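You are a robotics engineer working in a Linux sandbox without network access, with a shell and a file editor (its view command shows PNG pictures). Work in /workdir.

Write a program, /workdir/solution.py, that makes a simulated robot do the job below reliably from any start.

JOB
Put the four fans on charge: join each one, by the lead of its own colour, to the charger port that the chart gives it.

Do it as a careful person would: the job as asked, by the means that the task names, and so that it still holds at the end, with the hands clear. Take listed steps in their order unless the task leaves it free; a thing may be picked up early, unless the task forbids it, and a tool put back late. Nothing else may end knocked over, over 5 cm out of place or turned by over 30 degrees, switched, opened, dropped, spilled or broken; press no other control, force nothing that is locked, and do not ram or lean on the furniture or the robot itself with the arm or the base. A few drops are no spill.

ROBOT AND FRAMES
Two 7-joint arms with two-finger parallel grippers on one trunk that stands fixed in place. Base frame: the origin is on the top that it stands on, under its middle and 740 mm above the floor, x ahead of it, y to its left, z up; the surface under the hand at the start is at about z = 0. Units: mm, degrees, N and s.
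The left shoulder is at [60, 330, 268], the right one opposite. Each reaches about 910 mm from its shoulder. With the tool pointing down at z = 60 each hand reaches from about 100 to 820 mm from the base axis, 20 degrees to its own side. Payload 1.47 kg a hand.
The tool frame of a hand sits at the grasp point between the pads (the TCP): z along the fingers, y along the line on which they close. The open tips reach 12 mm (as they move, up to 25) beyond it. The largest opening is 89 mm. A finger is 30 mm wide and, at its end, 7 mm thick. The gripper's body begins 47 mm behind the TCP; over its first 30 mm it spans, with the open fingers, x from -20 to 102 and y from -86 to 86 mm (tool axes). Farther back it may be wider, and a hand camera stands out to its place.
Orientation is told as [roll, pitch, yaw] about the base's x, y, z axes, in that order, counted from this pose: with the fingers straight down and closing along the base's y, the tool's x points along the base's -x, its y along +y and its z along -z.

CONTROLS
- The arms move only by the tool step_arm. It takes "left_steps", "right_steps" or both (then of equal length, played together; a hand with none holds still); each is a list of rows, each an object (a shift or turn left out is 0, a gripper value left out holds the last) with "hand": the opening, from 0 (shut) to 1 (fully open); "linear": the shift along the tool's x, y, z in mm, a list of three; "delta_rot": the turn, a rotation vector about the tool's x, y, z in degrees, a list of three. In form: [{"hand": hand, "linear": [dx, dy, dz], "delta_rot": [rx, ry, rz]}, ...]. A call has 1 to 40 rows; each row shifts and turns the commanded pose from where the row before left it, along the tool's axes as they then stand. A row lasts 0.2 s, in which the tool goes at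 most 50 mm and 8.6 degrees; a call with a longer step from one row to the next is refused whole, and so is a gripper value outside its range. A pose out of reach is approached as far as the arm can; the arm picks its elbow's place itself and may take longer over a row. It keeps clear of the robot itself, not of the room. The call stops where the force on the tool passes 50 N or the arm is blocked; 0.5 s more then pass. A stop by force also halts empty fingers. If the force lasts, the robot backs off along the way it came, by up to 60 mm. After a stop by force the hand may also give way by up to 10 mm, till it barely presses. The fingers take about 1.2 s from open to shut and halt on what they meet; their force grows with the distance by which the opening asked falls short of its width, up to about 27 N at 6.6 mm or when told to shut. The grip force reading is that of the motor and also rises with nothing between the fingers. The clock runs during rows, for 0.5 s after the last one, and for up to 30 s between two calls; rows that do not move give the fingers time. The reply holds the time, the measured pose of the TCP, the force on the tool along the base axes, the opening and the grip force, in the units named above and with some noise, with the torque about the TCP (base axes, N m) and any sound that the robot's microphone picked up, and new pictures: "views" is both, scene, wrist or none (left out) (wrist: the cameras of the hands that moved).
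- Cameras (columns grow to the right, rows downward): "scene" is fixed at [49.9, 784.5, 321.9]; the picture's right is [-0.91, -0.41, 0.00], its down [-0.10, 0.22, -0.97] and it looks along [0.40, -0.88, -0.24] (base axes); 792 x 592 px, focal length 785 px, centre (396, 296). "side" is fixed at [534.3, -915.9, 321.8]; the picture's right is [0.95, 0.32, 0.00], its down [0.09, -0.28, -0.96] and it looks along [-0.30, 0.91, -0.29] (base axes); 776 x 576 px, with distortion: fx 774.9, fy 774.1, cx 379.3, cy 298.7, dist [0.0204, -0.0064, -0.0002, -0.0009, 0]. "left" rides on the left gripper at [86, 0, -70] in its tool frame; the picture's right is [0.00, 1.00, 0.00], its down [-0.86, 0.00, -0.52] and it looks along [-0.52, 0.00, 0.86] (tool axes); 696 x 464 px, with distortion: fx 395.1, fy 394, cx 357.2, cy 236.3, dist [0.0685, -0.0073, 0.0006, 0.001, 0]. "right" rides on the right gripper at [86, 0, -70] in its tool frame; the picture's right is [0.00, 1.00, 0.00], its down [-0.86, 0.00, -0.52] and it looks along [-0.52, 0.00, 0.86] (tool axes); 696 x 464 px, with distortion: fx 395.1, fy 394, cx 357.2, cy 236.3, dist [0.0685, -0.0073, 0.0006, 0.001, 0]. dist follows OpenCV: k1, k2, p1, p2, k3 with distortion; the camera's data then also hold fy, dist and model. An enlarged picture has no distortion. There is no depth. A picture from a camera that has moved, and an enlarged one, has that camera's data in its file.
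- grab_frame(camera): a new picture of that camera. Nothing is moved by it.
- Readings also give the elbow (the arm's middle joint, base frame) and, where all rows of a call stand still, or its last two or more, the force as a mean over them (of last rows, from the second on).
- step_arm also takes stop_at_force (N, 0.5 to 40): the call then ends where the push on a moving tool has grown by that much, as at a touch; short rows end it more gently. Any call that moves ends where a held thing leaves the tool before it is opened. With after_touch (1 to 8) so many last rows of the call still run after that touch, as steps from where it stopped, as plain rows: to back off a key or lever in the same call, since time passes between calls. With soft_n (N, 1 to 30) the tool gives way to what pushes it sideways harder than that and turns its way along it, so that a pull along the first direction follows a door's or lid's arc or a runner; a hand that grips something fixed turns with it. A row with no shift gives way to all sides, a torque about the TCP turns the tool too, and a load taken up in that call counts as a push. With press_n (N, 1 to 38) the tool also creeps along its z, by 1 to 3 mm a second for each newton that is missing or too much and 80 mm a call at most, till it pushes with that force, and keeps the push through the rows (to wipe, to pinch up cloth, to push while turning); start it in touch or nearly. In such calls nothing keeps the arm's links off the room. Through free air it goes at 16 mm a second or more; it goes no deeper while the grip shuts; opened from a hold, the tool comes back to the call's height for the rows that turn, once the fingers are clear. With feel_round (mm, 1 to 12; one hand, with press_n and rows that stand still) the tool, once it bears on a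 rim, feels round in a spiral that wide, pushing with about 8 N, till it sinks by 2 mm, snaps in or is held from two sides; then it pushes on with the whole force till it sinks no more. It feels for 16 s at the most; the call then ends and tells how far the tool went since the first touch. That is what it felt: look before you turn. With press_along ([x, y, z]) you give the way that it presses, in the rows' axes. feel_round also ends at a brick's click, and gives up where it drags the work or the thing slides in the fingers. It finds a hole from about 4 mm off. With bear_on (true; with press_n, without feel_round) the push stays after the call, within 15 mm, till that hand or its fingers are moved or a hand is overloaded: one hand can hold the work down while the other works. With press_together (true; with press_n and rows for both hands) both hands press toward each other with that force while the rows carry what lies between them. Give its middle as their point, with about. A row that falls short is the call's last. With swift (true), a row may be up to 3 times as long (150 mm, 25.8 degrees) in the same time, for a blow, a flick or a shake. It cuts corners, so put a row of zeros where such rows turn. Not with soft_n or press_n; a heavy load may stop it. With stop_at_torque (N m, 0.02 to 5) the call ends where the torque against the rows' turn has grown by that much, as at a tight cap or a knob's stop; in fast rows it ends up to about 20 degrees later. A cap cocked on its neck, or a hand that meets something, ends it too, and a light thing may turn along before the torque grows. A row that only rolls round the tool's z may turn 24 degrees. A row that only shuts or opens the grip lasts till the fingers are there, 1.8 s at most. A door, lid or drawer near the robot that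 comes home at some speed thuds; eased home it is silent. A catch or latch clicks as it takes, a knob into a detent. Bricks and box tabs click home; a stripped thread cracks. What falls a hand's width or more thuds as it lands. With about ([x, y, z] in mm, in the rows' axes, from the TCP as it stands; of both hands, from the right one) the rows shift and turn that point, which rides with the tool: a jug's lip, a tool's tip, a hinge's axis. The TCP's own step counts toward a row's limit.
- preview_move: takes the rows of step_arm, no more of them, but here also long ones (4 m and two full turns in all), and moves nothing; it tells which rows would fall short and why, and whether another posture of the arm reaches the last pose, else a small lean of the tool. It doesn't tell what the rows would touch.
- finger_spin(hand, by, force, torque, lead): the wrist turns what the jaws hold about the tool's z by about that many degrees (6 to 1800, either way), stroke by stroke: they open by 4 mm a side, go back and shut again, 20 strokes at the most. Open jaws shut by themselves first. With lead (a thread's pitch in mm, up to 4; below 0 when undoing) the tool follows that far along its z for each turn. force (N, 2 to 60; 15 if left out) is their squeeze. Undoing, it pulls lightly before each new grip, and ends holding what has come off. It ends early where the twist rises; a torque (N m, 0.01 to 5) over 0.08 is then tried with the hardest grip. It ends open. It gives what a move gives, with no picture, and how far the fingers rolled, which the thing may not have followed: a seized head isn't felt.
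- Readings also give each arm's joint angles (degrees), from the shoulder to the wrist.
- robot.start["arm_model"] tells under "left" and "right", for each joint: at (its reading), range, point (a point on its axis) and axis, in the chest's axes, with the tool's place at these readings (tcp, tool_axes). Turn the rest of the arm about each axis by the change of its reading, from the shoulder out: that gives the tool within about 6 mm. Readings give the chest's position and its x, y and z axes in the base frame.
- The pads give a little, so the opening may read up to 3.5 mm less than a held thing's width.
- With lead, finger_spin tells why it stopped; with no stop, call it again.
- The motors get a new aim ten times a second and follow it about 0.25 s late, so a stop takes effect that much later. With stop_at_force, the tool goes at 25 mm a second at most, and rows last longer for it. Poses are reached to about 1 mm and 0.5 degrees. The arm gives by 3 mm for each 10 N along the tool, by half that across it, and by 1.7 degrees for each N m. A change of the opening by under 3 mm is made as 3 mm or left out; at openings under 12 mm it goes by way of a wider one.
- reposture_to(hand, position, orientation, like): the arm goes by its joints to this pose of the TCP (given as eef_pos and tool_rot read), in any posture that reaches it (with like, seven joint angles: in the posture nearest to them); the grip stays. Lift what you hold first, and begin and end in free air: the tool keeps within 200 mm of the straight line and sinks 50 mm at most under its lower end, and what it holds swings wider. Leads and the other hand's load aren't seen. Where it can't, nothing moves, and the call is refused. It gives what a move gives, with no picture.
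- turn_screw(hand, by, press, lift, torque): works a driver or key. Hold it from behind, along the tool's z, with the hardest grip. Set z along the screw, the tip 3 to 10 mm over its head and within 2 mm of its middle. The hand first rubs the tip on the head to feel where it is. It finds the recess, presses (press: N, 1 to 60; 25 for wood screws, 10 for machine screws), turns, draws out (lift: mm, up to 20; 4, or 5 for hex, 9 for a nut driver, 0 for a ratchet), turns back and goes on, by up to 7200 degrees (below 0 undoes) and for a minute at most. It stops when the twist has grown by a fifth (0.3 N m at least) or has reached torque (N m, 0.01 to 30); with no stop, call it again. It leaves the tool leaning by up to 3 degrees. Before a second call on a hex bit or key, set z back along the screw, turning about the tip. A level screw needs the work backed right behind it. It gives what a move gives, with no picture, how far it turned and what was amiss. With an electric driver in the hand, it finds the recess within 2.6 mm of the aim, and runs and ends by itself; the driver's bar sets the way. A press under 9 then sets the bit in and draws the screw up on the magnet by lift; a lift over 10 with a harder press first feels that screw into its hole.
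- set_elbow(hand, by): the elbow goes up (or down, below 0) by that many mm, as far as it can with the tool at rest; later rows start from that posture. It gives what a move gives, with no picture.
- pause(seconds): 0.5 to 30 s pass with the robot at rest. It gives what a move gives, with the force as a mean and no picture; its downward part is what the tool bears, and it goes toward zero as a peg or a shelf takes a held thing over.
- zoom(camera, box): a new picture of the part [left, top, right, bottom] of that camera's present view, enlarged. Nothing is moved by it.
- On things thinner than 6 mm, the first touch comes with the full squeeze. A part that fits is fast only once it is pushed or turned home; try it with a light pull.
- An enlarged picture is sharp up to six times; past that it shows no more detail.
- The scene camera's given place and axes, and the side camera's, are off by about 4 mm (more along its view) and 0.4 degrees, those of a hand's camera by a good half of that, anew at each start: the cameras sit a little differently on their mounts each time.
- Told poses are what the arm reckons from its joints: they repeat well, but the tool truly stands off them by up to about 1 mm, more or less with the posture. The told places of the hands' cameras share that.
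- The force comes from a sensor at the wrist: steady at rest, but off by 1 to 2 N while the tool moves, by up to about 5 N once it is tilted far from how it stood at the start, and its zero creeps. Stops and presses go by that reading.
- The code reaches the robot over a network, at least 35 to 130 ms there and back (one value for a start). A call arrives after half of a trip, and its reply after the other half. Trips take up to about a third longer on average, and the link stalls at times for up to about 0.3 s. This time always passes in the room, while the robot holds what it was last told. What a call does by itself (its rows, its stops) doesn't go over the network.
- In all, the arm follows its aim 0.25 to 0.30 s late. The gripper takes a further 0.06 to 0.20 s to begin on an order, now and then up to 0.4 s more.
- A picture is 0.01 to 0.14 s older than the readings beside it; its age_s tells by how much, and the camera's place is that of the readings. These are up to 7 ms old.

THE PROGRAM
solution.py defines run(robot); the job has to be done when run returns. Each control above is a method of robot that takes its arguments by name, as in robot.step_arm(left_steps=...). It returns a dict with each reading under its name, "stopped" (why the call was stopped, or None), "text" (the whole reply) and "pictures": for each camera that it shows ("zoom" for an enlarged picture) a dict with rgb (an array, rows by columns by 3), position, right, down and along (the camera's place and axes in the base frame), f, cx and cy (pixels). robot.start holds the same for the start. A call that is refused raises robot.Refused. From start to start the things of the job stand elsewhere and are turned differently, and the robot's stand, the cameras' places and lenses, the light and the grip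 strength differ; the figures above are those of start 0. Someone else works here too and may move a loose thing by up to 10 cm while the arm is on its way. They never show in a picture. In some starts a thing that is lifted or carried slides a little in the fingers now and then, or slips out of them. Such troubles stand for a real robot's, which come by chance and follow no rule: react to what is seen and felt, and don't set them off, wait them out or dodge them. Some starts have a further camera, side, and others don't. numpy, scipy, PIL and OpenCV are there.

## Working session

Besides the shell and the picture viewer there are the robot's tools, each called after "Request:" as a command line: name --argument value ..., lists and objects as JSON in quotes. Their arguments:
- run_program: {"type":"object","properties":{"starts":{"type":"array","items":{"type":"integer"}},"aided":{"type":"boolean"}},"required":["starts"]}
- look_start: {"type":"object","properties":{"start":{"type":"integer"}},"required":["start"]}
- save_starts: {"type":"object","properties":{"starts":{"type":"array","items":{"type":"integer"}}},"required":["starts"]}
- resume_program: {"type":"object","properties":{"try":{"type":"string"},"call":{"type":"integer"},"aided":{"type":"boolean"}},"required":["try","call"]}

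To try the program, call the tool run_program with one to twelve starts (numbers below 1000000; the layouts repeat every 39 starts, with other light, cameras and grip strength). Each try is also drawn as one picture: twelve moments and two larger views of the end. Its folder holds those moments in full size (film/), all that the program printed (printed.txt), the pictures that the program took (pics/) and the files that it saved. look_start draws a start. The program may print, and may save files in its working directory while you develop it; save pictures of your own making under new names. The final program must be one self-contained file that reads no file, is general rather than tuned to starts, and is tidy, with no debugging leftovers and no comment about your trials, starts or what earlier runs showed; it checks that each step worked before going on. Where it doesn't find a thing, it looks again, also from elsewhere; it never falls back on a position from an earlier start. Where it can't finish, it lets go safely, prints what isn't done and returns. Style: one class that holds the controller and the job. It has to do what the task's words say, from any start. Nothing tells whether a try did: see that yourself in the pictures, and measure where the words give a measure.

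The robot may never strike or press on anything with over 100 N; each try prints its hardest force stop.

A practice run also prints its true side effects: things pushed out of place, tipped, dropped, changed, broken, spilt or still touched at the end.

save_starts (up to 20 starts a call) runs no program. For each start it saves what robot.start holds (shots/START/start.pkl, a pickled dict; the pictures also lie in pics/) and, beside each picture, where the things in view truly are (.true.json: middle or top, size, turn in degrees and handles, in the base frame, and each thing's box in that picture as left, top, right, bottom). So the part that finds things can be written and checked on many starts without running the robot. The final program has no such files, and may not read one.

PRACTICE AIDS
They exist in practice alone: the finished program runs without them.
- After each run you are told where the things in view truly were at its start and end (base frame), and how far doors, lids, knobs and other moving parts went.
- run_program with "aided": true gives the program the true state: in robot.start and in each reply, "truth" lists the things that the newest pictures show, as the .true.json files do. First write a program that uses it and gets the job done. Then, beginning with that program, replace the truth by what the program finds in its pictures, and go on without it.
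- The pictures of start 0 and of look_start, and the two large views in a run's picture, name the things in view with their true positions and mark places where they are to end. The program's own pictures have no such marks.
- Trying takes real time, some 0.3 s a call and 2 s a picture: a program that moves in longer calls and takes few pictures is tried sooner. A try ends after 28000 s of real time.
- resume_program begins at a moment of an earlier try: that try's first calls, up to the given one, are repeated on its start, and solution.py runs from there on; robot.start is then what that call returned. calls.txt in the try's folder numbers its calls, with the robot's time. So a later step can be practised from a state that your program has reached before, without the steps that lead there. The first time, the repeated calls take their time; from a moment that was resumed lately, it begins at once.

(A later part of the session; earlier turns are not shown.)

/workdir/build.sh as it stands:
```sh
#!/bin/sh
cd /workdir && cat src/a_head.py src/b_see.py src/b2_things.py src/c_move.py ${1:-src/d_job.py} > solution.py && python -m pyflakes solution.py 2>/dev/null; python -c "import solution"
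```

View /workdir/v/o.png

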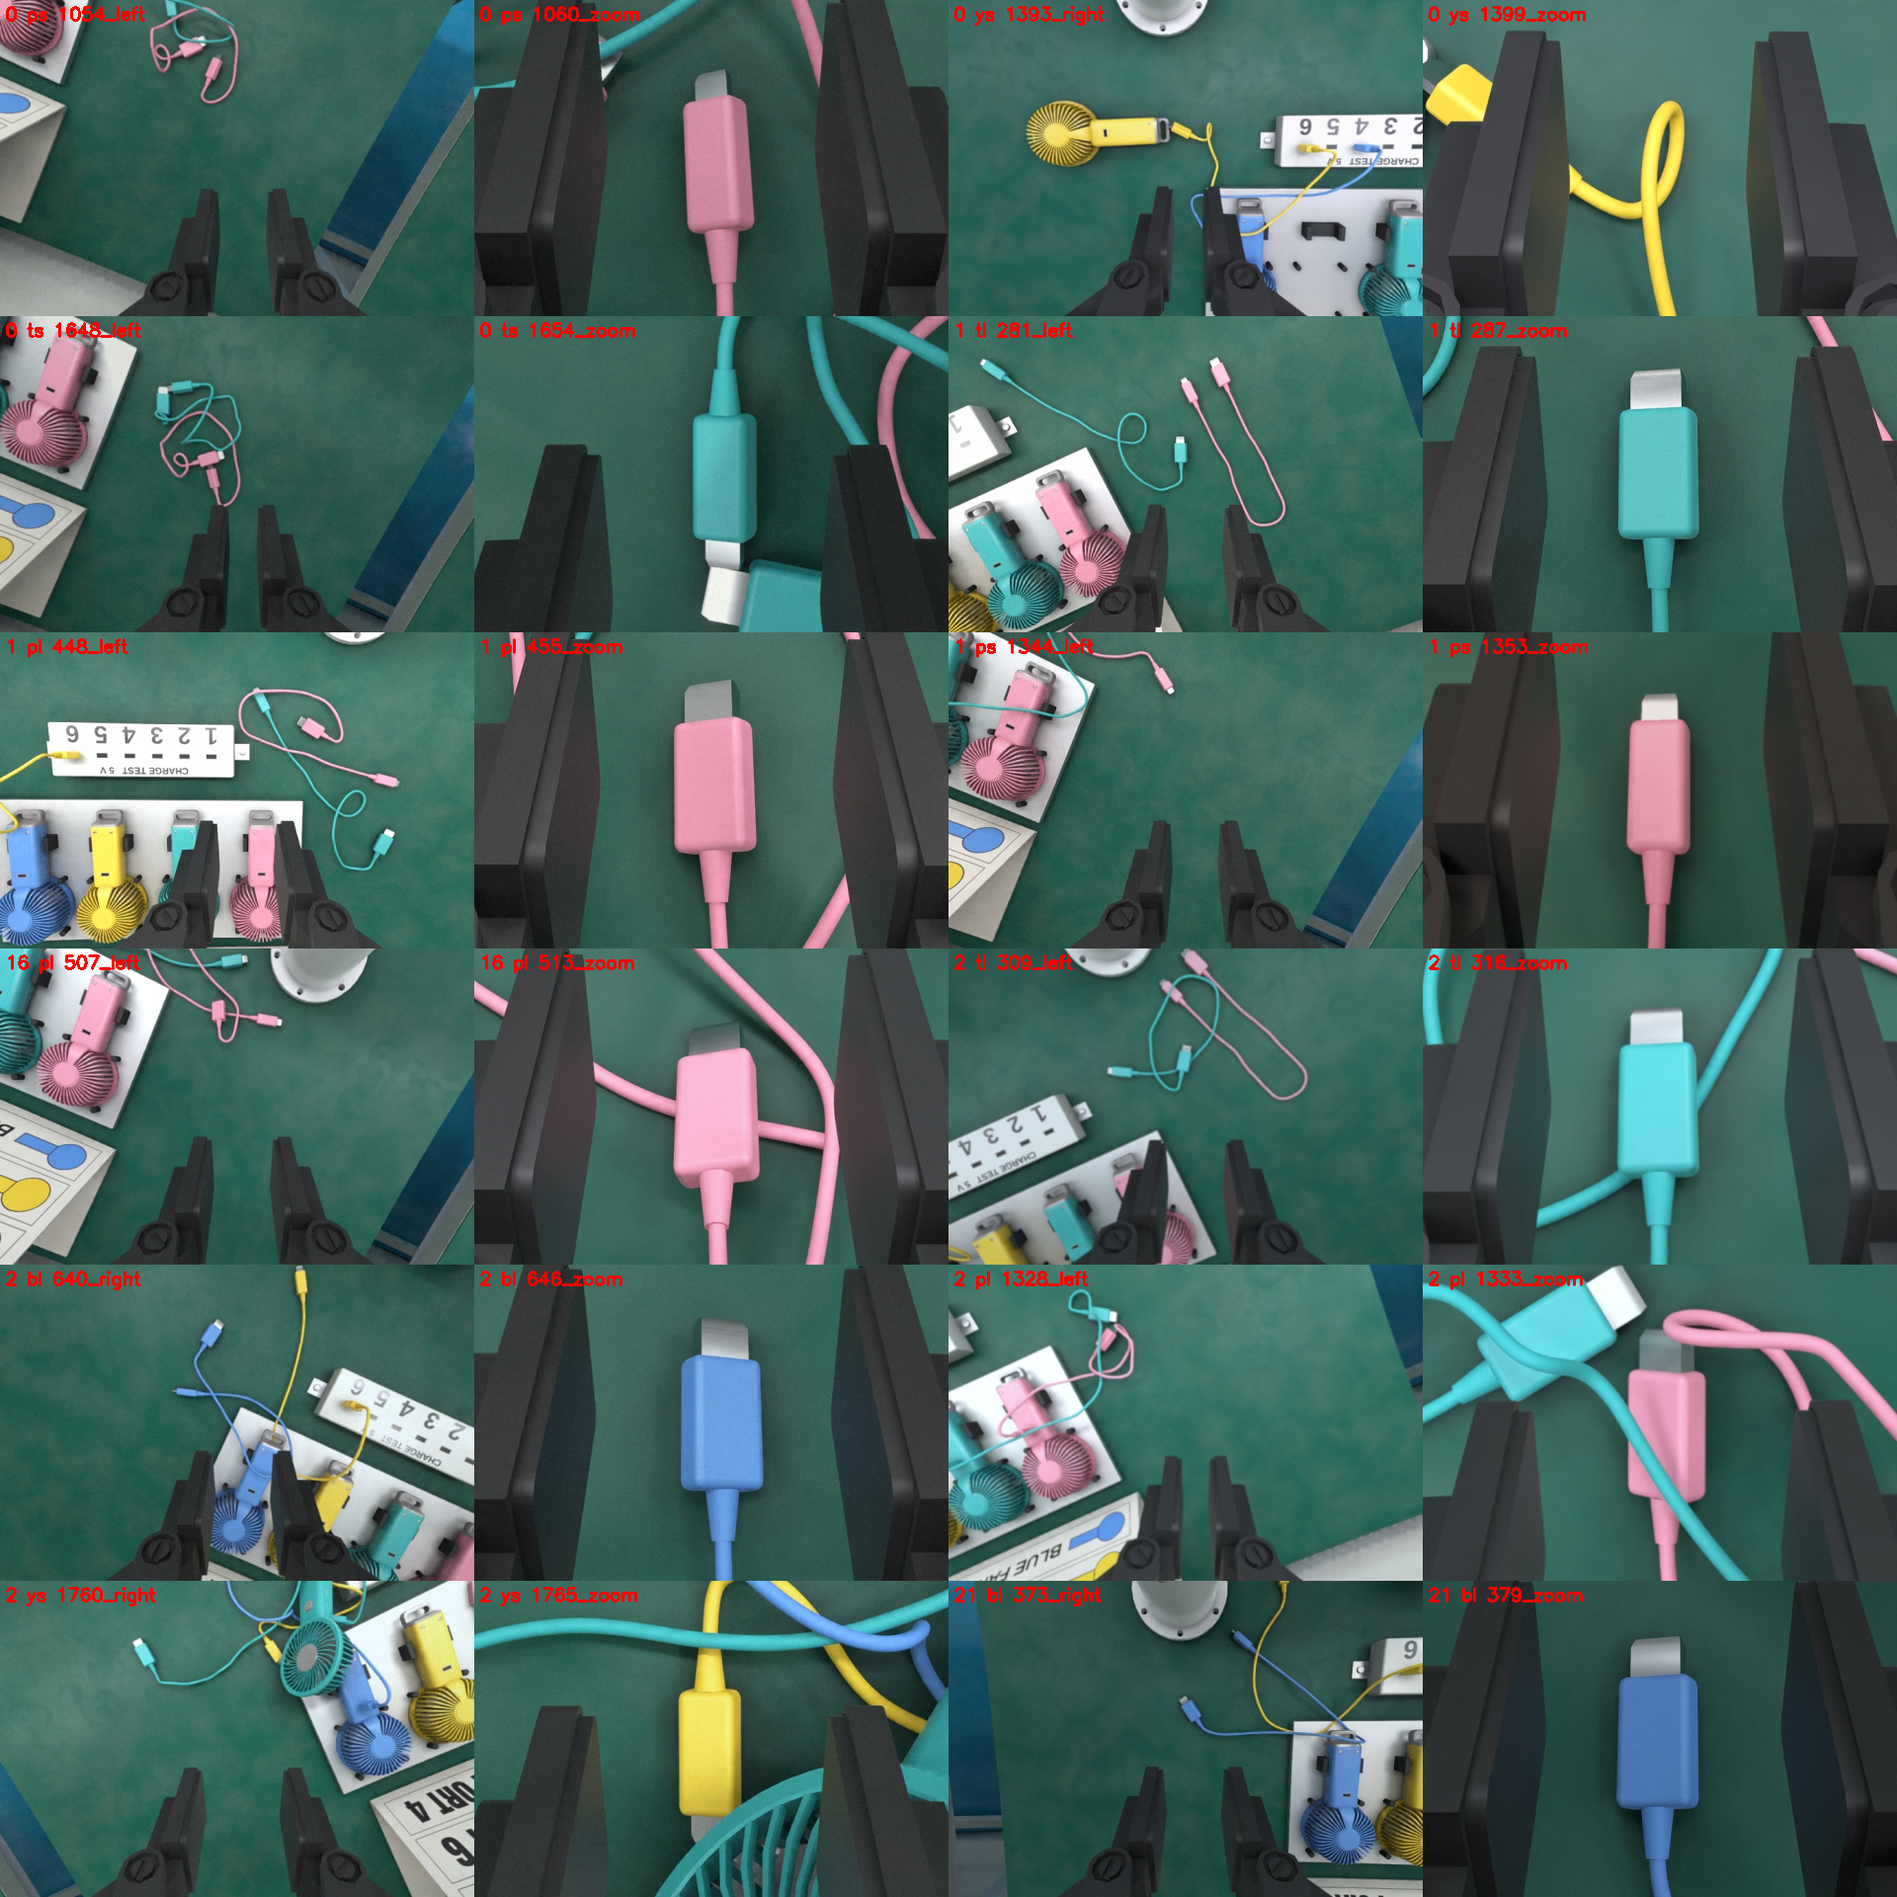

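```bash
cd /workdir && ./build.sh && wc -l src/* solution.py && cat src/a_head.py
```

```text
   219 src/a_head.py
   316 src/b2_things.py
   163 src/b_see.py
   386 src/c_move.py
   416 src/d_job.py
  1500 solution.py
  3000 total
"""Puts four hand fans on charge, each by the lead of its colour, at the port that the chart names.

The hand cameras find the fans, the charger, the chart and the plugs. A plug is pinched by its
sides with the hand aslant, turned nose down, measured in the fingers against its socket and
pushed home until it snaps. Lengths are in mm, forces in N; angles are in radians unless named
otherwise.
"""
from contextlib import suppress
from itertools import islice
from types import SimpleNamespace as Record

import cv2
import numpy as np
from scipy.ndimage import gaussian_filter1d
from scipy.optimize import least_squares
from scipy.sparse.csgraph import dijkstra
from scipy.spatial import ConvexHull, cKDTree
from scipy.spatial.transform import Rotation

HANDS = ("left", "right")
SIDE = {"left": 1, "right": -1}
UP = np.array([0.0, 0.0, 1.0])
FINGERS_DOWN = np.diag([-1.0, 1.0, -1.0])

# For each colour: its range of hue (degrees), its least saturation, and the weights of red, green
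# and blue that make it stand out from the bench and from grey things.
COLOURS = {"pink": Record(hue=(310, 365), saturation=0.17, weights=(1.0, -1.0, 0.0)),
           "teal": Record(hue=(176, 192), saturation=0.33, weights=(-1.0, 0.0, 1.0)),
           "yellow": Record(hue=(34, 68), saturation=0.33, weights=(0.5, 0.5, -1.0)),
           "blue": Record(hue=(207, 235), saturation=0.28, weights=(0.0, -1.0, 1.0))}

# A plug's frame lies in the middle of its body's front face: x towards the nose, and z upwards as
# it lay on the bench, flat or on its side. "slot" is the breadth and length of its socket.
PLUGS = {"large": Record(width=17.0, nose=9.0, slot=(5.6, 13.3)),
         "small": Record(width=13.0, nose=6.5, slot=(5.0, 10.9))}
BODY_LENGTH, BODY_THICKNESS, BODY_ROUNDING, BOOT_LENGTH, CORD_THICKNESS = 28.0, 9.0, 2.0, 10.0, 3.5
PORT_COUNT, PORT_PITCH, CHARGER_TOP = 6, 36.0, 30.0
CHARGER_HALF, PORT_OFFSET = (36.0, 120.0), 10.0
FAN_TOP, FAN_HEAD_OFFSET, FAN_HEAD_RADIUS, HANDLE_LENGTH, HANDLE_HALF_WIDTH = 42.2, 56.0, 46.0, 65.0, 17.5
# The chart leans back; its rows are counted up from its foot, their icons left of its middle.
CHART_LEAN, CHART_HALF_WIDTH, CHART_LENGTH = np.radians(31.0), 211.0, 310.0
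CHART_ROWS, ICON_OFFSET, DIGIT_HEIGHT = (51.5, 110.5, 170.0, 229.0), 166.0, 34.0
DIGITS = {1: "...### ###### ###### ..#### ..#### ..#### ..#### ..#### ..#### ..####",
          2: ".####. ###### ##..## ##..## ...### ..###. ..##.. .##... ###### ######",
          3: ".####. ###### ##..## ....## ..###. ..#### ....## ##..## ###### .####.",
          4: "..###. ..###. .####. .####. .#.##. ##.##. ###### ###### ...##. ...##.",
          5: "###### ###### ##.... #####. ###### ....## ....## ##..## ###### .####.",
          6: ".####. ###### ##..## ##.... #####. ###### ##..## ##..## ###### .####."}

FULL_OPENING = 88.8
FINGER_HALF_WIDTH, FINGER_TIP = 15.0, 25.0
# The edges of the open finger at +y that its hand's camera sees against the background.
FINGER_EDGES = np.array([[(-14.1, 44.64, -10), (-14.1, 44.64, 8)], [(-11, 44.64, 11.02), (12, 44.64, 11.02)],
                         [(15, 47.5, 11.31), (15, 51.5, 11.31)], [(15, 52.57, 10), (15, 52.57, -1)],
                         [(12, 55.67, -8), (12, 55.67, -22)]])
# How far the fingers slant down to a lying plug, and how high the hand hovers over its work.
SEATING_TILTS, CARRYING_TILTS = np.radians([35.0, 30.0, 40.0, 45.0]), np.radians([60.0, 90.0, 35.0, 20.0])
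PICK_HOVER, SOCKET_HOVER = 70.0, 110.0
# How far a plug may be taken from the socket of its other end, with its lead still slack.
SLACK_REACH = 330.0
# The robot refuses to take a hand nearer than this to the axis of an arm's column.
COLUMN_KEEP_OUT = 84.0
MOST_ATTEMPTS = 8
EASY_POSTURE = np.radians([60.0, 0.0, -40.0, 125.0, 0.0, 80.0])


# ---------------------------------------------------------------------------------------------
# Geometry

def unit(vector):
    vector = np.asarray(vector, float)
    return vector / np.linalg.norm(vector, axis=-1, keepdims=True)


def level(angle):
    """The level unit vector at this angle from the base's x."""
    return np.array([np.cos(angle), np.sin(angle), 0.0])


def frame(x, z):
    """The axes (as columns) with this x and with z as near as can be to the given one."""
    x = unit(x)
    y = unit(np.cross(z, x))
    return np.stack([x, y, np.cross(x, y)], 1)


def upright(heading):
    return frame(level(heading), UP)


def heading_of(vector):
    return np.arctan2(vector[1], vector[0])


def turn(vector):
    return Rotation.from_rotvec(vector).as_matrix()


def turn_between(first, second):
    """The rotation vector, in the first frame's axes, that takes it to the second."""
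    return Rotation.from_matrix(first.T @ second).as_rotvec()


def compose(outer, inner):
    """The pose inner, given in the frame of the pose outer, in the frame that outer is given in."""
    return changed(inner, place=outer.place + outer.axes @ inner.place, axes=outer.axes @ inner.axes)


def inverted(pose):
    return Record(place=-pose.place @ pose.axes, axes=pose.axes.T)


def changed(record, **fields):
    return Record(**{**vars(record), **fields})


def prism(middle, half, axes=None, rounding=0.0):
    """An obstacle: a box whose outline in x and y is grown by the rounding."""
    return np.concatenate([middle, half, [rounding], (np.eye(3) if axes is None else axes).ravel()])


def distance_to(prisms, points):
    """The signed distance from each point to the nearest prism."""
    nearest = np.full(points.shape[:-1], np.inf)
    for solid in prisms:
        gap = np.abs((points - solid[:3]) @ solid[7:].reshape(3, 3)) - solid[3:6]
        flat = (np.hypot(np.maximum(gap[..., 0], 0), np.maximum(gap[..., 1], 0))
                + np.minimum(np.maximum(gap[..., 0], gap[..., 1]), 0) - solid[6])
        nearest = np.minimum(nearest, np.hypot(np.maximum(flat, 0), np.maximum(gap[..., 2], 0))
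                             + np.minimum(np.maximum(flat, gap[..., 2]), 0))
    return nearest


# ---------------------------------------------------------------------------------------------
# The arm

def arm_chain(model, chest, chest_axes):
    """The joints of one arm in the base frame."""
    axes = unit(np.array(model["axis"]) @ chest_axes)
    cross = np.array([np.cross(np.eye(3), axis) for axis in axes])
    tool = np.array(model["tool_axes"]) @ chest_axes
    low, high = np.radians(model["range"]).T
    return Record(zero=np.radians(model["at"]), low=low, high=high, axes=axes, cross=cross,
                  points=np.array(model["point"]) @ chest_axes + chest,
                  tcp=np.array(model["tcp"]) @ chest_axes + chest, tool=frame(tool[0], tool[2]))


def forward(chain, joints):
    """The TCP, the tool's axes, the joints' places and their axes, for any number of postures."""
    change = joints - chain.zero
    spin = np.broadcast_to(np.eye(3), joints.shape[:-1] + (3, 3))
    shift = np.zeros(joints.shape[:-1] + (3,))
    points, axes = [], []
    for i, cross in enumerate(chain.cross):
        points.append(spin @ chain.points[i] + shift)
        axes.append(spin @ chain.axes[i])
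        angle = change[..., i, None, None]
        spin = spin @ (np.eye(3) + np.sin(angle) * cross + (1 - np.cos(angle)) * (cross @ cross))
        shift = points[-1] - spin @ chain.points[i]
    return spin @ chain.tcp + shift, spin @ chain.tool, np.stack(points, -2), np.stack(axes, -2)


def inverse(chain, joints, position, tool=None, rounds=25):
    """Moves each posture to the pose (to the position alone without tool); tells which arrived.

    The last joint is left free to pass its range.
    """
    for remaining in range(rounds, -1, -1):
        tcp, now, points, axes = forward(chain, joints)
        error = (position - tcp) / 300
        jacobian = np.cross(axes, tcp[:, None] - points) / 300
        if tool is not None:
            twist = Rotation.from_matrix(tool @ now.swapaxes(1, 2)).as_rotvec()
            error, jacobian = np.hstack([error, twist]), np.concatenate([jacobian, axes], 2)
        arrived = np.linalg.norm(error, axis=1) < 1e-3
        if arrived.all() or not remaining:
            return joints, arrived
        damped = jacobian.swapaxes(1, 2) @ jacobian + 1e-3 * np.eye(error.shape[1])
        step = (jacobian @ np.linalg.solve(damped, error[..., None]))[..., 0]
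        joints = joints + step * np.minimum(1, 0.5 / (np.abs(step).max(1, keepdims=True) + 1e-9))
        joints[:, :6] = np.clip(joints[:, :6], chain.low[:6], chain.high[:6])


def joint_margin(chain, joints):
    return np.minimum(joints - chain.low, chain.high - joints).min(-1)


def hand_spheres(opening):
    """Spheres (x, y, z, radius in the tool's frame) that cover the hand, with a margin."""
    half = opening / 2
    paired = [(x, half + 3.5, z, 3.5) for x in (-11.5, 0, 11.5) for z in (21.5, 8, -6)]
    paired += [(0, half + 7, 11, 7), (0, half + 8, -4, 9), (0, half + 17, -22, 14),
               (0, half / 2 + 35, -40, 14), (6, 24, -62, 30), (4, 22, -95, 35), (1, 14, -130, 41),
               (-43, 9, -89, 19), (-43, 9, -109, 19)]
    single = [(93, 0, -81, 22), (72, 0, -97, 11), (52, 0, -110, 11),
              (0, 0, -170, 48), (0, 0, -210, 52), (0, 0, -250, 56)]
    return np.array(paired + [(x, -y, z, r) for x, y, z, r in paired] + single, float)


def arm_spheres(points):
    """The middles and radii of spheres that cover the forearm and the elbow."""
    elbow, wrist = points[..., 3, None, :], points[..., 5, None, :]
    share = np.array([0.0, 0.25, 0.5, 0.75, 1.0])[:, None]
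    return wrist + share * (elbow - wrist), np.array([72.0, 68.0, 62.0, 75.0, 100.0])


def robot_solids(chains):
    """The robot's fixed parts: the mast between the arms and their columns."""
    lean = np.radians(15.0)
    pole = np.array([-np.sin(lean), 0, np.cos(lean)])
    solids = [prism([0, 0, 21], [0, 0, 21], rounding=56), prism([0, 0, 65], [0, 0, 25], rounding=48),
              prism([-18, 0, 99], [96, 30, 12]),
              prism(np.array([-3, 0, 110]) + 400 * pole, [0, 0, 400], frame(np.cross([0, 1, 0], pole), pole), 24)]
    for chain in chains:
        x, y, z = chain.points[0]
        solids += [prism([x, y, 6], [0, 0, 6], rounding=64), prism([x - 65, y, 35], [30, 25, 25]),
                   prism([x, y, z / 2], [0, 0, z / 2], rounding=48),
                   prism([x, y, z - 5], [0, 0, 55], rounding=62)]
    return solids
```

```bash
cd /workdir && cat src/c_move.py
```

```text
# ---------------------------------------------------------------------------------------------
# Grips and obstacles

def grip_at(tilt, height, behind):
    """The tool's pose in the frame of a lying thing of this height, pinched with this slant.

    The fingers' lower corner stays just off the bench, so far behind the thing's front face.
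    """
    sin, cos = np.sin(tilt), np.cos(tilt)
    axes = frame([sin, 0, cos], [cos, 0, -sin])
    corner = np.array([-behind, 0, 1.0 - height / 2])
    return Record(place=corner + axes @ [FINGER_HALF_WIDTH, 0, -FINGER_TIP], axes=axes, tilt=tilt)


def seating_grips(plug):
    """Grips that leave the front of the plug free for its socket; the best first."""
    return [grip_at(tilt, plug.height, 2 * FINGER_HALF_WIDTH * np.sin(tilt) + 4.5) for tilt in SEATING_TILTS]


def carrying_grips(thing):
    """Grips from either end of a thing that only has to be laid elsewhere; the best first."""
    about_face = Record(place=np.array([-BODY_LENGTH, 0, 0]), axes=upright(np.pi))
    grips = [grip_at(tilt, thing.height, BODY_LENGTH / 2 + FINGER_HALF_WIDTH * np.sin(tilt) ** 4)
             for tilt in CARRYING_TILTS]
    return [either for grip in grips for either in (grip, compose(about_face, grip))]


def seated_tools(socket, held):
    """The two poses of the tool in which the held plug is home in the socket."""
    face = socket.axes[:, 0 if held.flat else 1]
    return [compose(Record(place=socket.place, axes=frame(-UP, way * face)), inverted(held)) for way in (1, -1)]


def raised(pose, height):
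    return changed(pose, place=pose.place + UP * height)


def shifted(pose, along_its_axes):
    return changed(pose, place=pose.place + pose.axes @ along_its_axes)


def other_hand(hand):
    return HANDS[hand == "left"]


def hand_near(point):
    return HANDS[int(point[1] < 0)]


def other_end(key):
    colour, kind = key
    return colour, "small" if kind == "large" else "large"


def joined(postures):
    """Several pairs of postures and their costs as one."""
    return [np.concatenate(part) for part in zip(*postures)]


def furniture_solids(fans, ports, chart):
    """The fans on their tray, the charger, and the chart with all that lies behind it."""
    def standing(thing, x, half, top, rounding=0.0):
        middle = (thing.place + thing.axes[:, 0] * x) * [1, 1, 0]
        return prism(middle, [*half, top], thing.axes, rounding)

    solids = []
    for fan in fans:
        solids += [standing(fan, 9, (107, 62), 10), standing(fan, -33, (53, HANDLE_HALF_WIDTH), FAN_TOP),
                   standing(fan, -40, (12, 32), 30)]
        solids += [standing(fan, 58.5, (0, 0), top, radius) for radius, top in ((46, 42), (36, 48), (28, 52))]
    charger = changed(ports[0], place=np.mean([port.place for port in ports], 0))
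    solids += [standing(charger, -PORT_OFFSET, CHARGER_HALF, CHARGER_TOP), standing(charger, -PORT_OFFSET, (12, 143), 6)]
    axes = chart_axes(chart.heading)
    solids += [prism(chart.foot + axes @ [0, -CHART_LENGTH / 2, 150], [CHART_HALF_WIDTH, CHART_LENGTH / 2, 150], axes),
               standing(Record(place=chart.foot, axes=upright(chart.heading)), 330, (100, 2000), 2000)]
    return solids


# ---------------------------------------------------------------------------------------------
# The controller and the job

class Setback(Exception):
    """A step did not work."""


class Awkward(Setback):
    """A thing can't be taken where it lies."""


import time  # DEBUG
def log(*things):  # DEBUG
    np.set_printoptions(precision=2, suppress=True, linewidth=200)  # DEBUG
    with open("log.txt", "a") as file:  # DEBUG
        print(*[round(float(t), 2) if isinstance(t, (float, np.floating)) else t for t in things], file=file)  # DEBUG
class FanCharging:
    """The robot's controls, the planning of its moves, and the job.

    A key is a plug's colour and kind; it also names the socket that the plug belongs in.
    """

    def __init__(self, robot):
        self.robot = robot
        self.state = robot.start
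        self.calls = 0  # DEBUG
        self.truth = {}  # DEBUG
        chest, chest_axes = np.array(self.state["chest position"]), np.array(self.state["chest axes"])
        self.chain = {h: arm_chain(self.state["arm_model"][h], chest, chest_axes) for h in HANDS}
        self.lens = {h: self.in_tool(h, as_view(self.state["pictures"][h])) for h in HANDS}
        self.mount = {h: Record(place=np.zeros(3), axes=np.eye(3)) for h in HANDS}
        self.gains = {h: np.ones(3, np.float32) for h in HANDS}
        self.solids = robot_solids(self.chain.values())
        self.solids += [prism(picture["position"], [40, 40, 40])
                        for name, picture in self.state["pictures"].items() if name not in HANDS]
        self.keep_out = [prism(chain.points[0] * [1, 1, 0], [0, 0, chain.points[0][2]], rounding=COLUMN_KEEP_OUT)
                         for chain in self.chain.values()]
        self.furniture = [prism([550, 0, 0], [400, 450, 210]), prism([730, 0, 0], [250, 450, 290]),
                          prism([830, 0, 0], [200, 2000, 2000])]
        self.random = np.random.default_rng(0)
        self.fans, self.ports, self.chart, self.sockets = {}, None, None, {}
        self.seated = set()
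        self.last_seen = {}
        self.other_leads = np.empty((0, 3))
        self.held = None
        self.popped = False

    # -----------------------------------------------------------------------------------------
    # Readings and controls

    def act(self, control, **arguments):
        """Works a control, and notices if a plug is pulled out or lost meanwhile."""
        self.state = getattr(self.robot, control)(**arguments)
        self.calls += 1  # DEBUG
        heard = [line for line in self.state["text"].split("\n") if "heard" in line]  # DEBUG
        if heard or self.state["stopped"]: log("      #", self.calls, control, heard, str(self.state["stopped"])[:150])  # DEBUG
        self.popped |= self.heard("pop")
        held = self.held
        if held and ("left the tool" in str(self.state["stopped"]) or self.opening(held.hand) < held.across - 2.5):
            log("   LOST", self.pose(held.hand).place, self.opening(held.hand))  # DEBUG
            self.held, self.last_seen[held.key] = None, self.pose(held.hand).place
            self.set_opening(held.hand, held.across + 12)
            self.lift(held.hand, 30)
            raise Setback("it slipped out of the fingers")

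    def heard(self, sound):
        return any("heard" in line and sound in line for line in self.state["text"].splitlines())

    def pose(self, hand):
        angles = Rotation.from_euler("xyz", self.state[f"{hand}_tool_rot"], degrees=True)
        return Record(place=np.array(self.state[f"{hand}_eef_pos"]), axes=angles.as_matrix() @ FINGERS_DOWN)

    def joints(self, hand):
        return np.radians(self.state[f"{hand}_joint angles"])

    def force(self, hand):
        return np.array(self.state[f"{hand}_force"])

    def opening(self, hand):
        return self.state[f"{hand}_grip_width"]

    def in_tool(self, hand, pose):
        return compose(inverted(self.pose(hand)), pose)

    def distance(self, hand, pose):
        return np.linalg.norm(self.pose(hand).place - pose.place)

    def set_opening(self, hand, width):
        self.act("step_arm", **{f"{hand}_steps": [{"hand": float(np.clip(width / FULL_OPENING, 0, 1))}]})

    def trace(self, hand, poses, **options):
        """Moves the tool through the poses, a row for each; tells whether it was stopped."""
        rows = [{"linear": ((after.place - before.place) @ before.axes).tolist(),
                 "delta_rot": np.degrees(turn_between(before.axes, after.axes)).tolist()}
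                for before, after in zip([self.pose(hand)] + poses, poses)]
        for first in range(0, len(rows), 40):
            self.act("step_arm", **{f"{hand}_steps": rows[first:first + 40]}, **options)
            if self.state["stopped"]:
                return True
        return False

    def glide(self, hand, goal, step=30.0, still=0, **options):
        """Moves the tool along a straight line, then rests some rows; tells whether it was stopped."""
        now = self.pose(hand)
        twist = turn_between(now.axes, goal.axes)
        count = int(max(self.distance(hand, goal) / step, np.linalg.norm(twist) / 0.12)) + 1
        poses = [Record(place=now.place + share * (goal.place - now.place), axes=now.axes @ turn(share * twist))
                 for share in np.arange(1, count + 1) / count]
        return self.trace(hand, poses + [goal] * still, **options)

    def lift(self, hand, height, step=30.0):
        self.glide(hand, raised(self.pose(hand), height), step)

    def rest(self):
        self.act("pause", seconds=0.5)

    def corrected(self, hand, reply, name):
        """The reply's picture as a view, with its true colours and its camera's true place."""
        view = as_view(reply["pictures"][name])
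        self.calls += 1  # DEBUG
        log("      pic", self.calls, hand)  # DEBUG
        self.truth = {t["name"]: t for t in (reply.get("truth") or [])}  # DEBUG
        true = compose(view, self.mount[hand])
        return changed(view, rgb=view.rgb * self.gains[hand], place=true.place, axes=true.axes)

    def picture(self, hand):
        return self.corrected(hand, self.robot.grab_frame(camera=hand), hand)

    def close_up(self, hand, point, radius):
        """An enlarged picture of what lies within the radius of the point."""
        camera = compose(self.pose(hand), self.lens[hand])
        size = np.array(camera.rgb.shape[1::-1])
        half = size * np.clip(radius / pixel_size(camera, point) / size[1], 1 / 12, 1 / 2)
        middle = np.clip(project(camera, point), half, size - half)
        box = np.round(np.concatenate([middle - half, middle + half])).astype(int).tolist()
        return self.corrected(hand, self.robot.zoom(camera=hand, box=box), "zoom")

    # -----------------------------------------------------------------------------------------
    # Planning and making free moves

    def obstacles(self):
        """Everything that stands on the bench, with the plugs that are already in their sockets."""
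        standing = [prism(self.sockets[key].place + UP * 22, [5, 9, 22], self.sockets[key].axes)
                    for key in self.seated]
        return self.solids + self.furniture + standing

    def anchor(self, key):
        """Where the other end of the plug's lead is plugged in, or None."""
        return self.sockets[other_end(key)].place if other_end(key) in self.seated else None

    def hand_room(self, place, axes, opening):
        """How far a hand in each of these poses stays from the obstacles."""
        spheres = hand_spheres(opening)
        middles = place[..., None, :] + spheres[:, :3] @ axes.swapaxes(-1, -2)
        return (distance_to(self.obstacles() + self.keep_out, middles) - spheres[:, 3]).min(-1)

    def covering(self, hand, joints, opening):
        """The middles and radii of the spheres that cover the hand, then the arm, in these postures."""
        tcp, tool, points, _ = forward(self.chain[hand], joints)
        spheres = hand_spheres(opening)
        links, link_radii = arm_spheres(points)
        middles = np.concatenate([tcp[..., None, :] + spheres[:, :3] @ tool.swapaxes(-1, -2), links], -2)
        return middles, np.concatenate([spheres[:, 3], link_radii])

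    def clearance(self, hand, joints, opening, alone=False):
        """How far the arm stays from everything else in each posture; alone: the other arm aside."""
        middles, radii = self.covering(hand, joints, opening)
        points = forward(self.chain[hand], joints)[2]
        of_hand = np.arange(len(radii)) < len(hand_spheres(opening))
        gaps = [distance_to(self.obstacles(), middles) - radii, middles[..., 2] - radii,
                distance_to(self.keep_out, middles[..., of_hand, :]) - radii[of_hand]]
        for share in (0.35, 0.7):
            upper_arm = points[..., 1, None, :] * (1 - share) + points[..., 2, None, :] * share
            gaps.append(np.linalg.norm(middles[..., of_hand, :] - upper_arm, axis=-1) - radii[of_hand] - 50)
        if not alone:
            other = other_hand(hand)
            theirs, their_radii = self.covering(other, self.joints(other), self.opening(other))
            big, their_big = radii > 12, their_radii > 12
            apart = np.linalg.norm(middles[..., big, None, :] - theirs[their_big], axis=-1)
            gaps.append((apart - radii[big, None] - their_radii[their_big] - 20).min(-1))
        return np.concatenate(gaps, -1).min(-1)

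    def postures(self, hand, pose, opening, drop=0.0, alone=False):
        """Postures that hold the pose, and the same pose lower by drop; with how awkward each is."""
        chain, position, tool = self.chain[hand], pose.place, pose.axes
        if self.hand_room(position - UP * drop, tool, opening) < 0:
            return np.empty((0, 7)), np.empty(0)
        seeds = self.random.uniform(np.radians([-40, -80, -110, 70, -80, 30, -180]),
                                    np.radians([150, 70, 50, 160, 80, 130, 180]), (48, 7))
        joints, arrived = inverse(chain, np.vstack([seeds, self.joints(hand)]), position, tool)
        joints = joints[arrived]
        joints[:, 6] = (joints[:, 6] + np.pi) % (2 * np.pi) - np.pi
        cost, lower = np.zeros(len(joints)), joints
        for depth in sorted({0.0, drop / 2, drop}):
            if not len(joints):
                break
            lower, arrived = inverse(chain, lower, position - UP * depth, tool)
            gap, margin = self.clearance(hand, lower, opening, alone), joint_margin(chain, lower)
            cost = np.maximum(cost, 8 * np.maximum(0.3 - margin, 0) + 8 * np.maximum(lower[:, 3] - 2.75, 0)
                              + 4 * np.maximum(0.6 - lower[:, 5], 0))
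            fit = arrived & (gap > 0) & (margin > 0.07) & (lower[:, 3] < 2.97) & (lower[:, 5] > 0.15)
            joints, lower, cost = joints[fit], lower[fit], cost[fit]
        return joints, cost + 0.25 * np.linalg.norm(joints[:, :6] - EASY_POSTURE, axis=1)

    @staticmethod
    def effort(start, goal):
        """What a move between postures costs."""
        return 0.25 * np.linalg.norm(goal - start, axis=-1)

    def route(self, hand, start, goal, opening, alone=False):
        """Postures to pass through so that the TCP goes over an arch, or straight, and hits nothing.

        A held lead whose other end is plugged in is left slack on the way.
        """
        chain = self.chain[hand]
        anchor = self.anchor(self.held.key) if self.held and self.held.hand == hand else None
        ends = forward(chain, np.stack([start, goal]))[0]
        count = int(max(np.abs(goal - start).max() / 0.12, np.linalg.norm(ends[1] - ends[0]) / 20, 4)) + 1
        share = np.linspace(0, 1, count)[:, None]
        least = min(0.0, self.clearance(hand, start, opening, alone) - 0.5)
        for lift in (60, 130, 0) if ends[:, 2].min() < 240 and count > 5 else (0, 60, 130):
            line = ends[0] + share * (ends[1] - ends[0]) + UP * lift * np.minimum(1, 4 * np.minimum(share, 1 - share))
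            if anchor is not None:
                stretch = np.linalg.norm(line - anchor, axis=1)
                if stretch.max() > max(SLACK_REACH, stretch[0] + 10, stretch[-1] + 10):
                    continue
            path, arrived = inverse(chain, start + share * (goal - start), line)
            if not (arrived.all() and np.abs(np.diff(path, axis=0)).max() < 0.4 and path[1:, 3].max() < 3.0
                    and joint_margin(chain, path[1:]).min() > 0.01
                    and self.clearance(hand, path, opening, alone).min() > least):
                continue
            stops, at = [], 0
            while at < count - 1:
                for to in range(count - 1, at, -1):
                    cut = np.linspace(path[at], path[to], to - at + 1)
                    stray = forward(chain, cut)[0] - line[at:to + 1]
                    if (np.abs(stray).max() < 35 and stray[:, 2].min() > -10 - lift / 4
                            and self.clearance(hand, cut, opening, alone).min() > least):
                        break
                stops.append(path[to])
                at = to
            return stops
        return None

    def follow(self, hand, stops):
        """Goes through the postures, by rows where the arm refuses; tells whether it came to the last."""
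        for joints in stops:
            count = int(np.abs(joints - self.joints(hand)) @ [20, 20, 14, 14, 8, 8, 8]) + 3
            tcp, tool, _, _ = forward(self.chain[hand], np.linspace(self.joints(hand), joints, count))
            poses = [Record(place=place, axes=axes) for place, axes in zip(tcp[1:], tool[1:])]
            angles = Rotation.from_matrix(tool[-1] @ FINGERS_DOWN).as_euler("xyz", degrees=True)
            try:
                self.act("reposture_to", hand=hand, position=tcp[-1].tolist(), orientation=angles.tolist(),
                         like=np.degrees(joints).tolist())
            except self.robot.Refused:
                log("   refused", hand, np.degrees(joints).round())  # DEBUG
                self.trace(hand, poses)
            log("      at", self.calls, hand, self.state["time"], tcp[-1].round(), np.degrees(joints).round(), np.abs(np.degrees(self.joints(hand) - joints)).max().round(), self.force(hand))  # DEBUG
            if self.state["stopped"] or self.distance(hand, poses[-1]) > 8:
                log("   astray", self.distance(hand, poses[-1]))  # DEBUG
                return False
        return True

    def travel(self, hand, goals, costs):
        """Takes the hand to the best of these postures that it can get to, an empty one if need be by its home."""
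        for by_home in (False, True):
            if by_home and not (len(goals) and self.held is None and self.go_home(hand)):
                break
            if self.go_straight(hand, goals, costs):
                return True
        return False

    def go_straight(self, hand, goals, costs):
        """Takes the hand to the best of these postures that has a route from where it is."""
        ranked = goals[np.argsort(costs + self.effort(self.joints(hand), goals))[:16]]
        routes = (self.route(hand, self.joints(hand), goal, self.opening(hand)) for goal in ranked)
        return any(self.follow(hand, stops) for stops in islice(filter(None, routes), 3))

    def go_home(self, hand):
        """Takes the hand out of the way, up at its own side."""
        home = Record(place=np.array([300.0, SIDE[hand] * 440, 330]), axes=FINGERS_DOWN)
        if self.distance(hand, home) < 10:
            return True
        for rise in (0, 60, 60):
            if rise:
                self.lift(hand, rise)
            turned = [changed(home, axes=upright(angle) @ home.axes) for angle in np.radians([0, 90, 180, 270])]
            if self.go_straight(hand, *joined(self.postures(hand, pose, FULL_OPENING) for pose in turned)):
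                return True
        return False

    def look_at(self, hand, point, distance, headings=(0.0,), slant=0.0):
        """Brings the hand's camera to face the point from above; gives its picture, or None.

        A heading is the way from the camera towards the fingers; slant tips the view that way.
        """
        self.go_home(other_hand(hand))
        found = []
        for heading in headings:
            along = level(heading) * np.sin(slant) - UP * np.cos(slant)
            camera = Record(place=point - distance * along, axes=frame(np.cross(UP, level(heading)), along))
            found.append(self.postures(hand, compose(camera, inverted(self.lens[hand])), FULL_OPENING + 20))
        if not self.travel(hand, *joined(found)):
            return None
        self.rest()
        return self.picture(hand)
```

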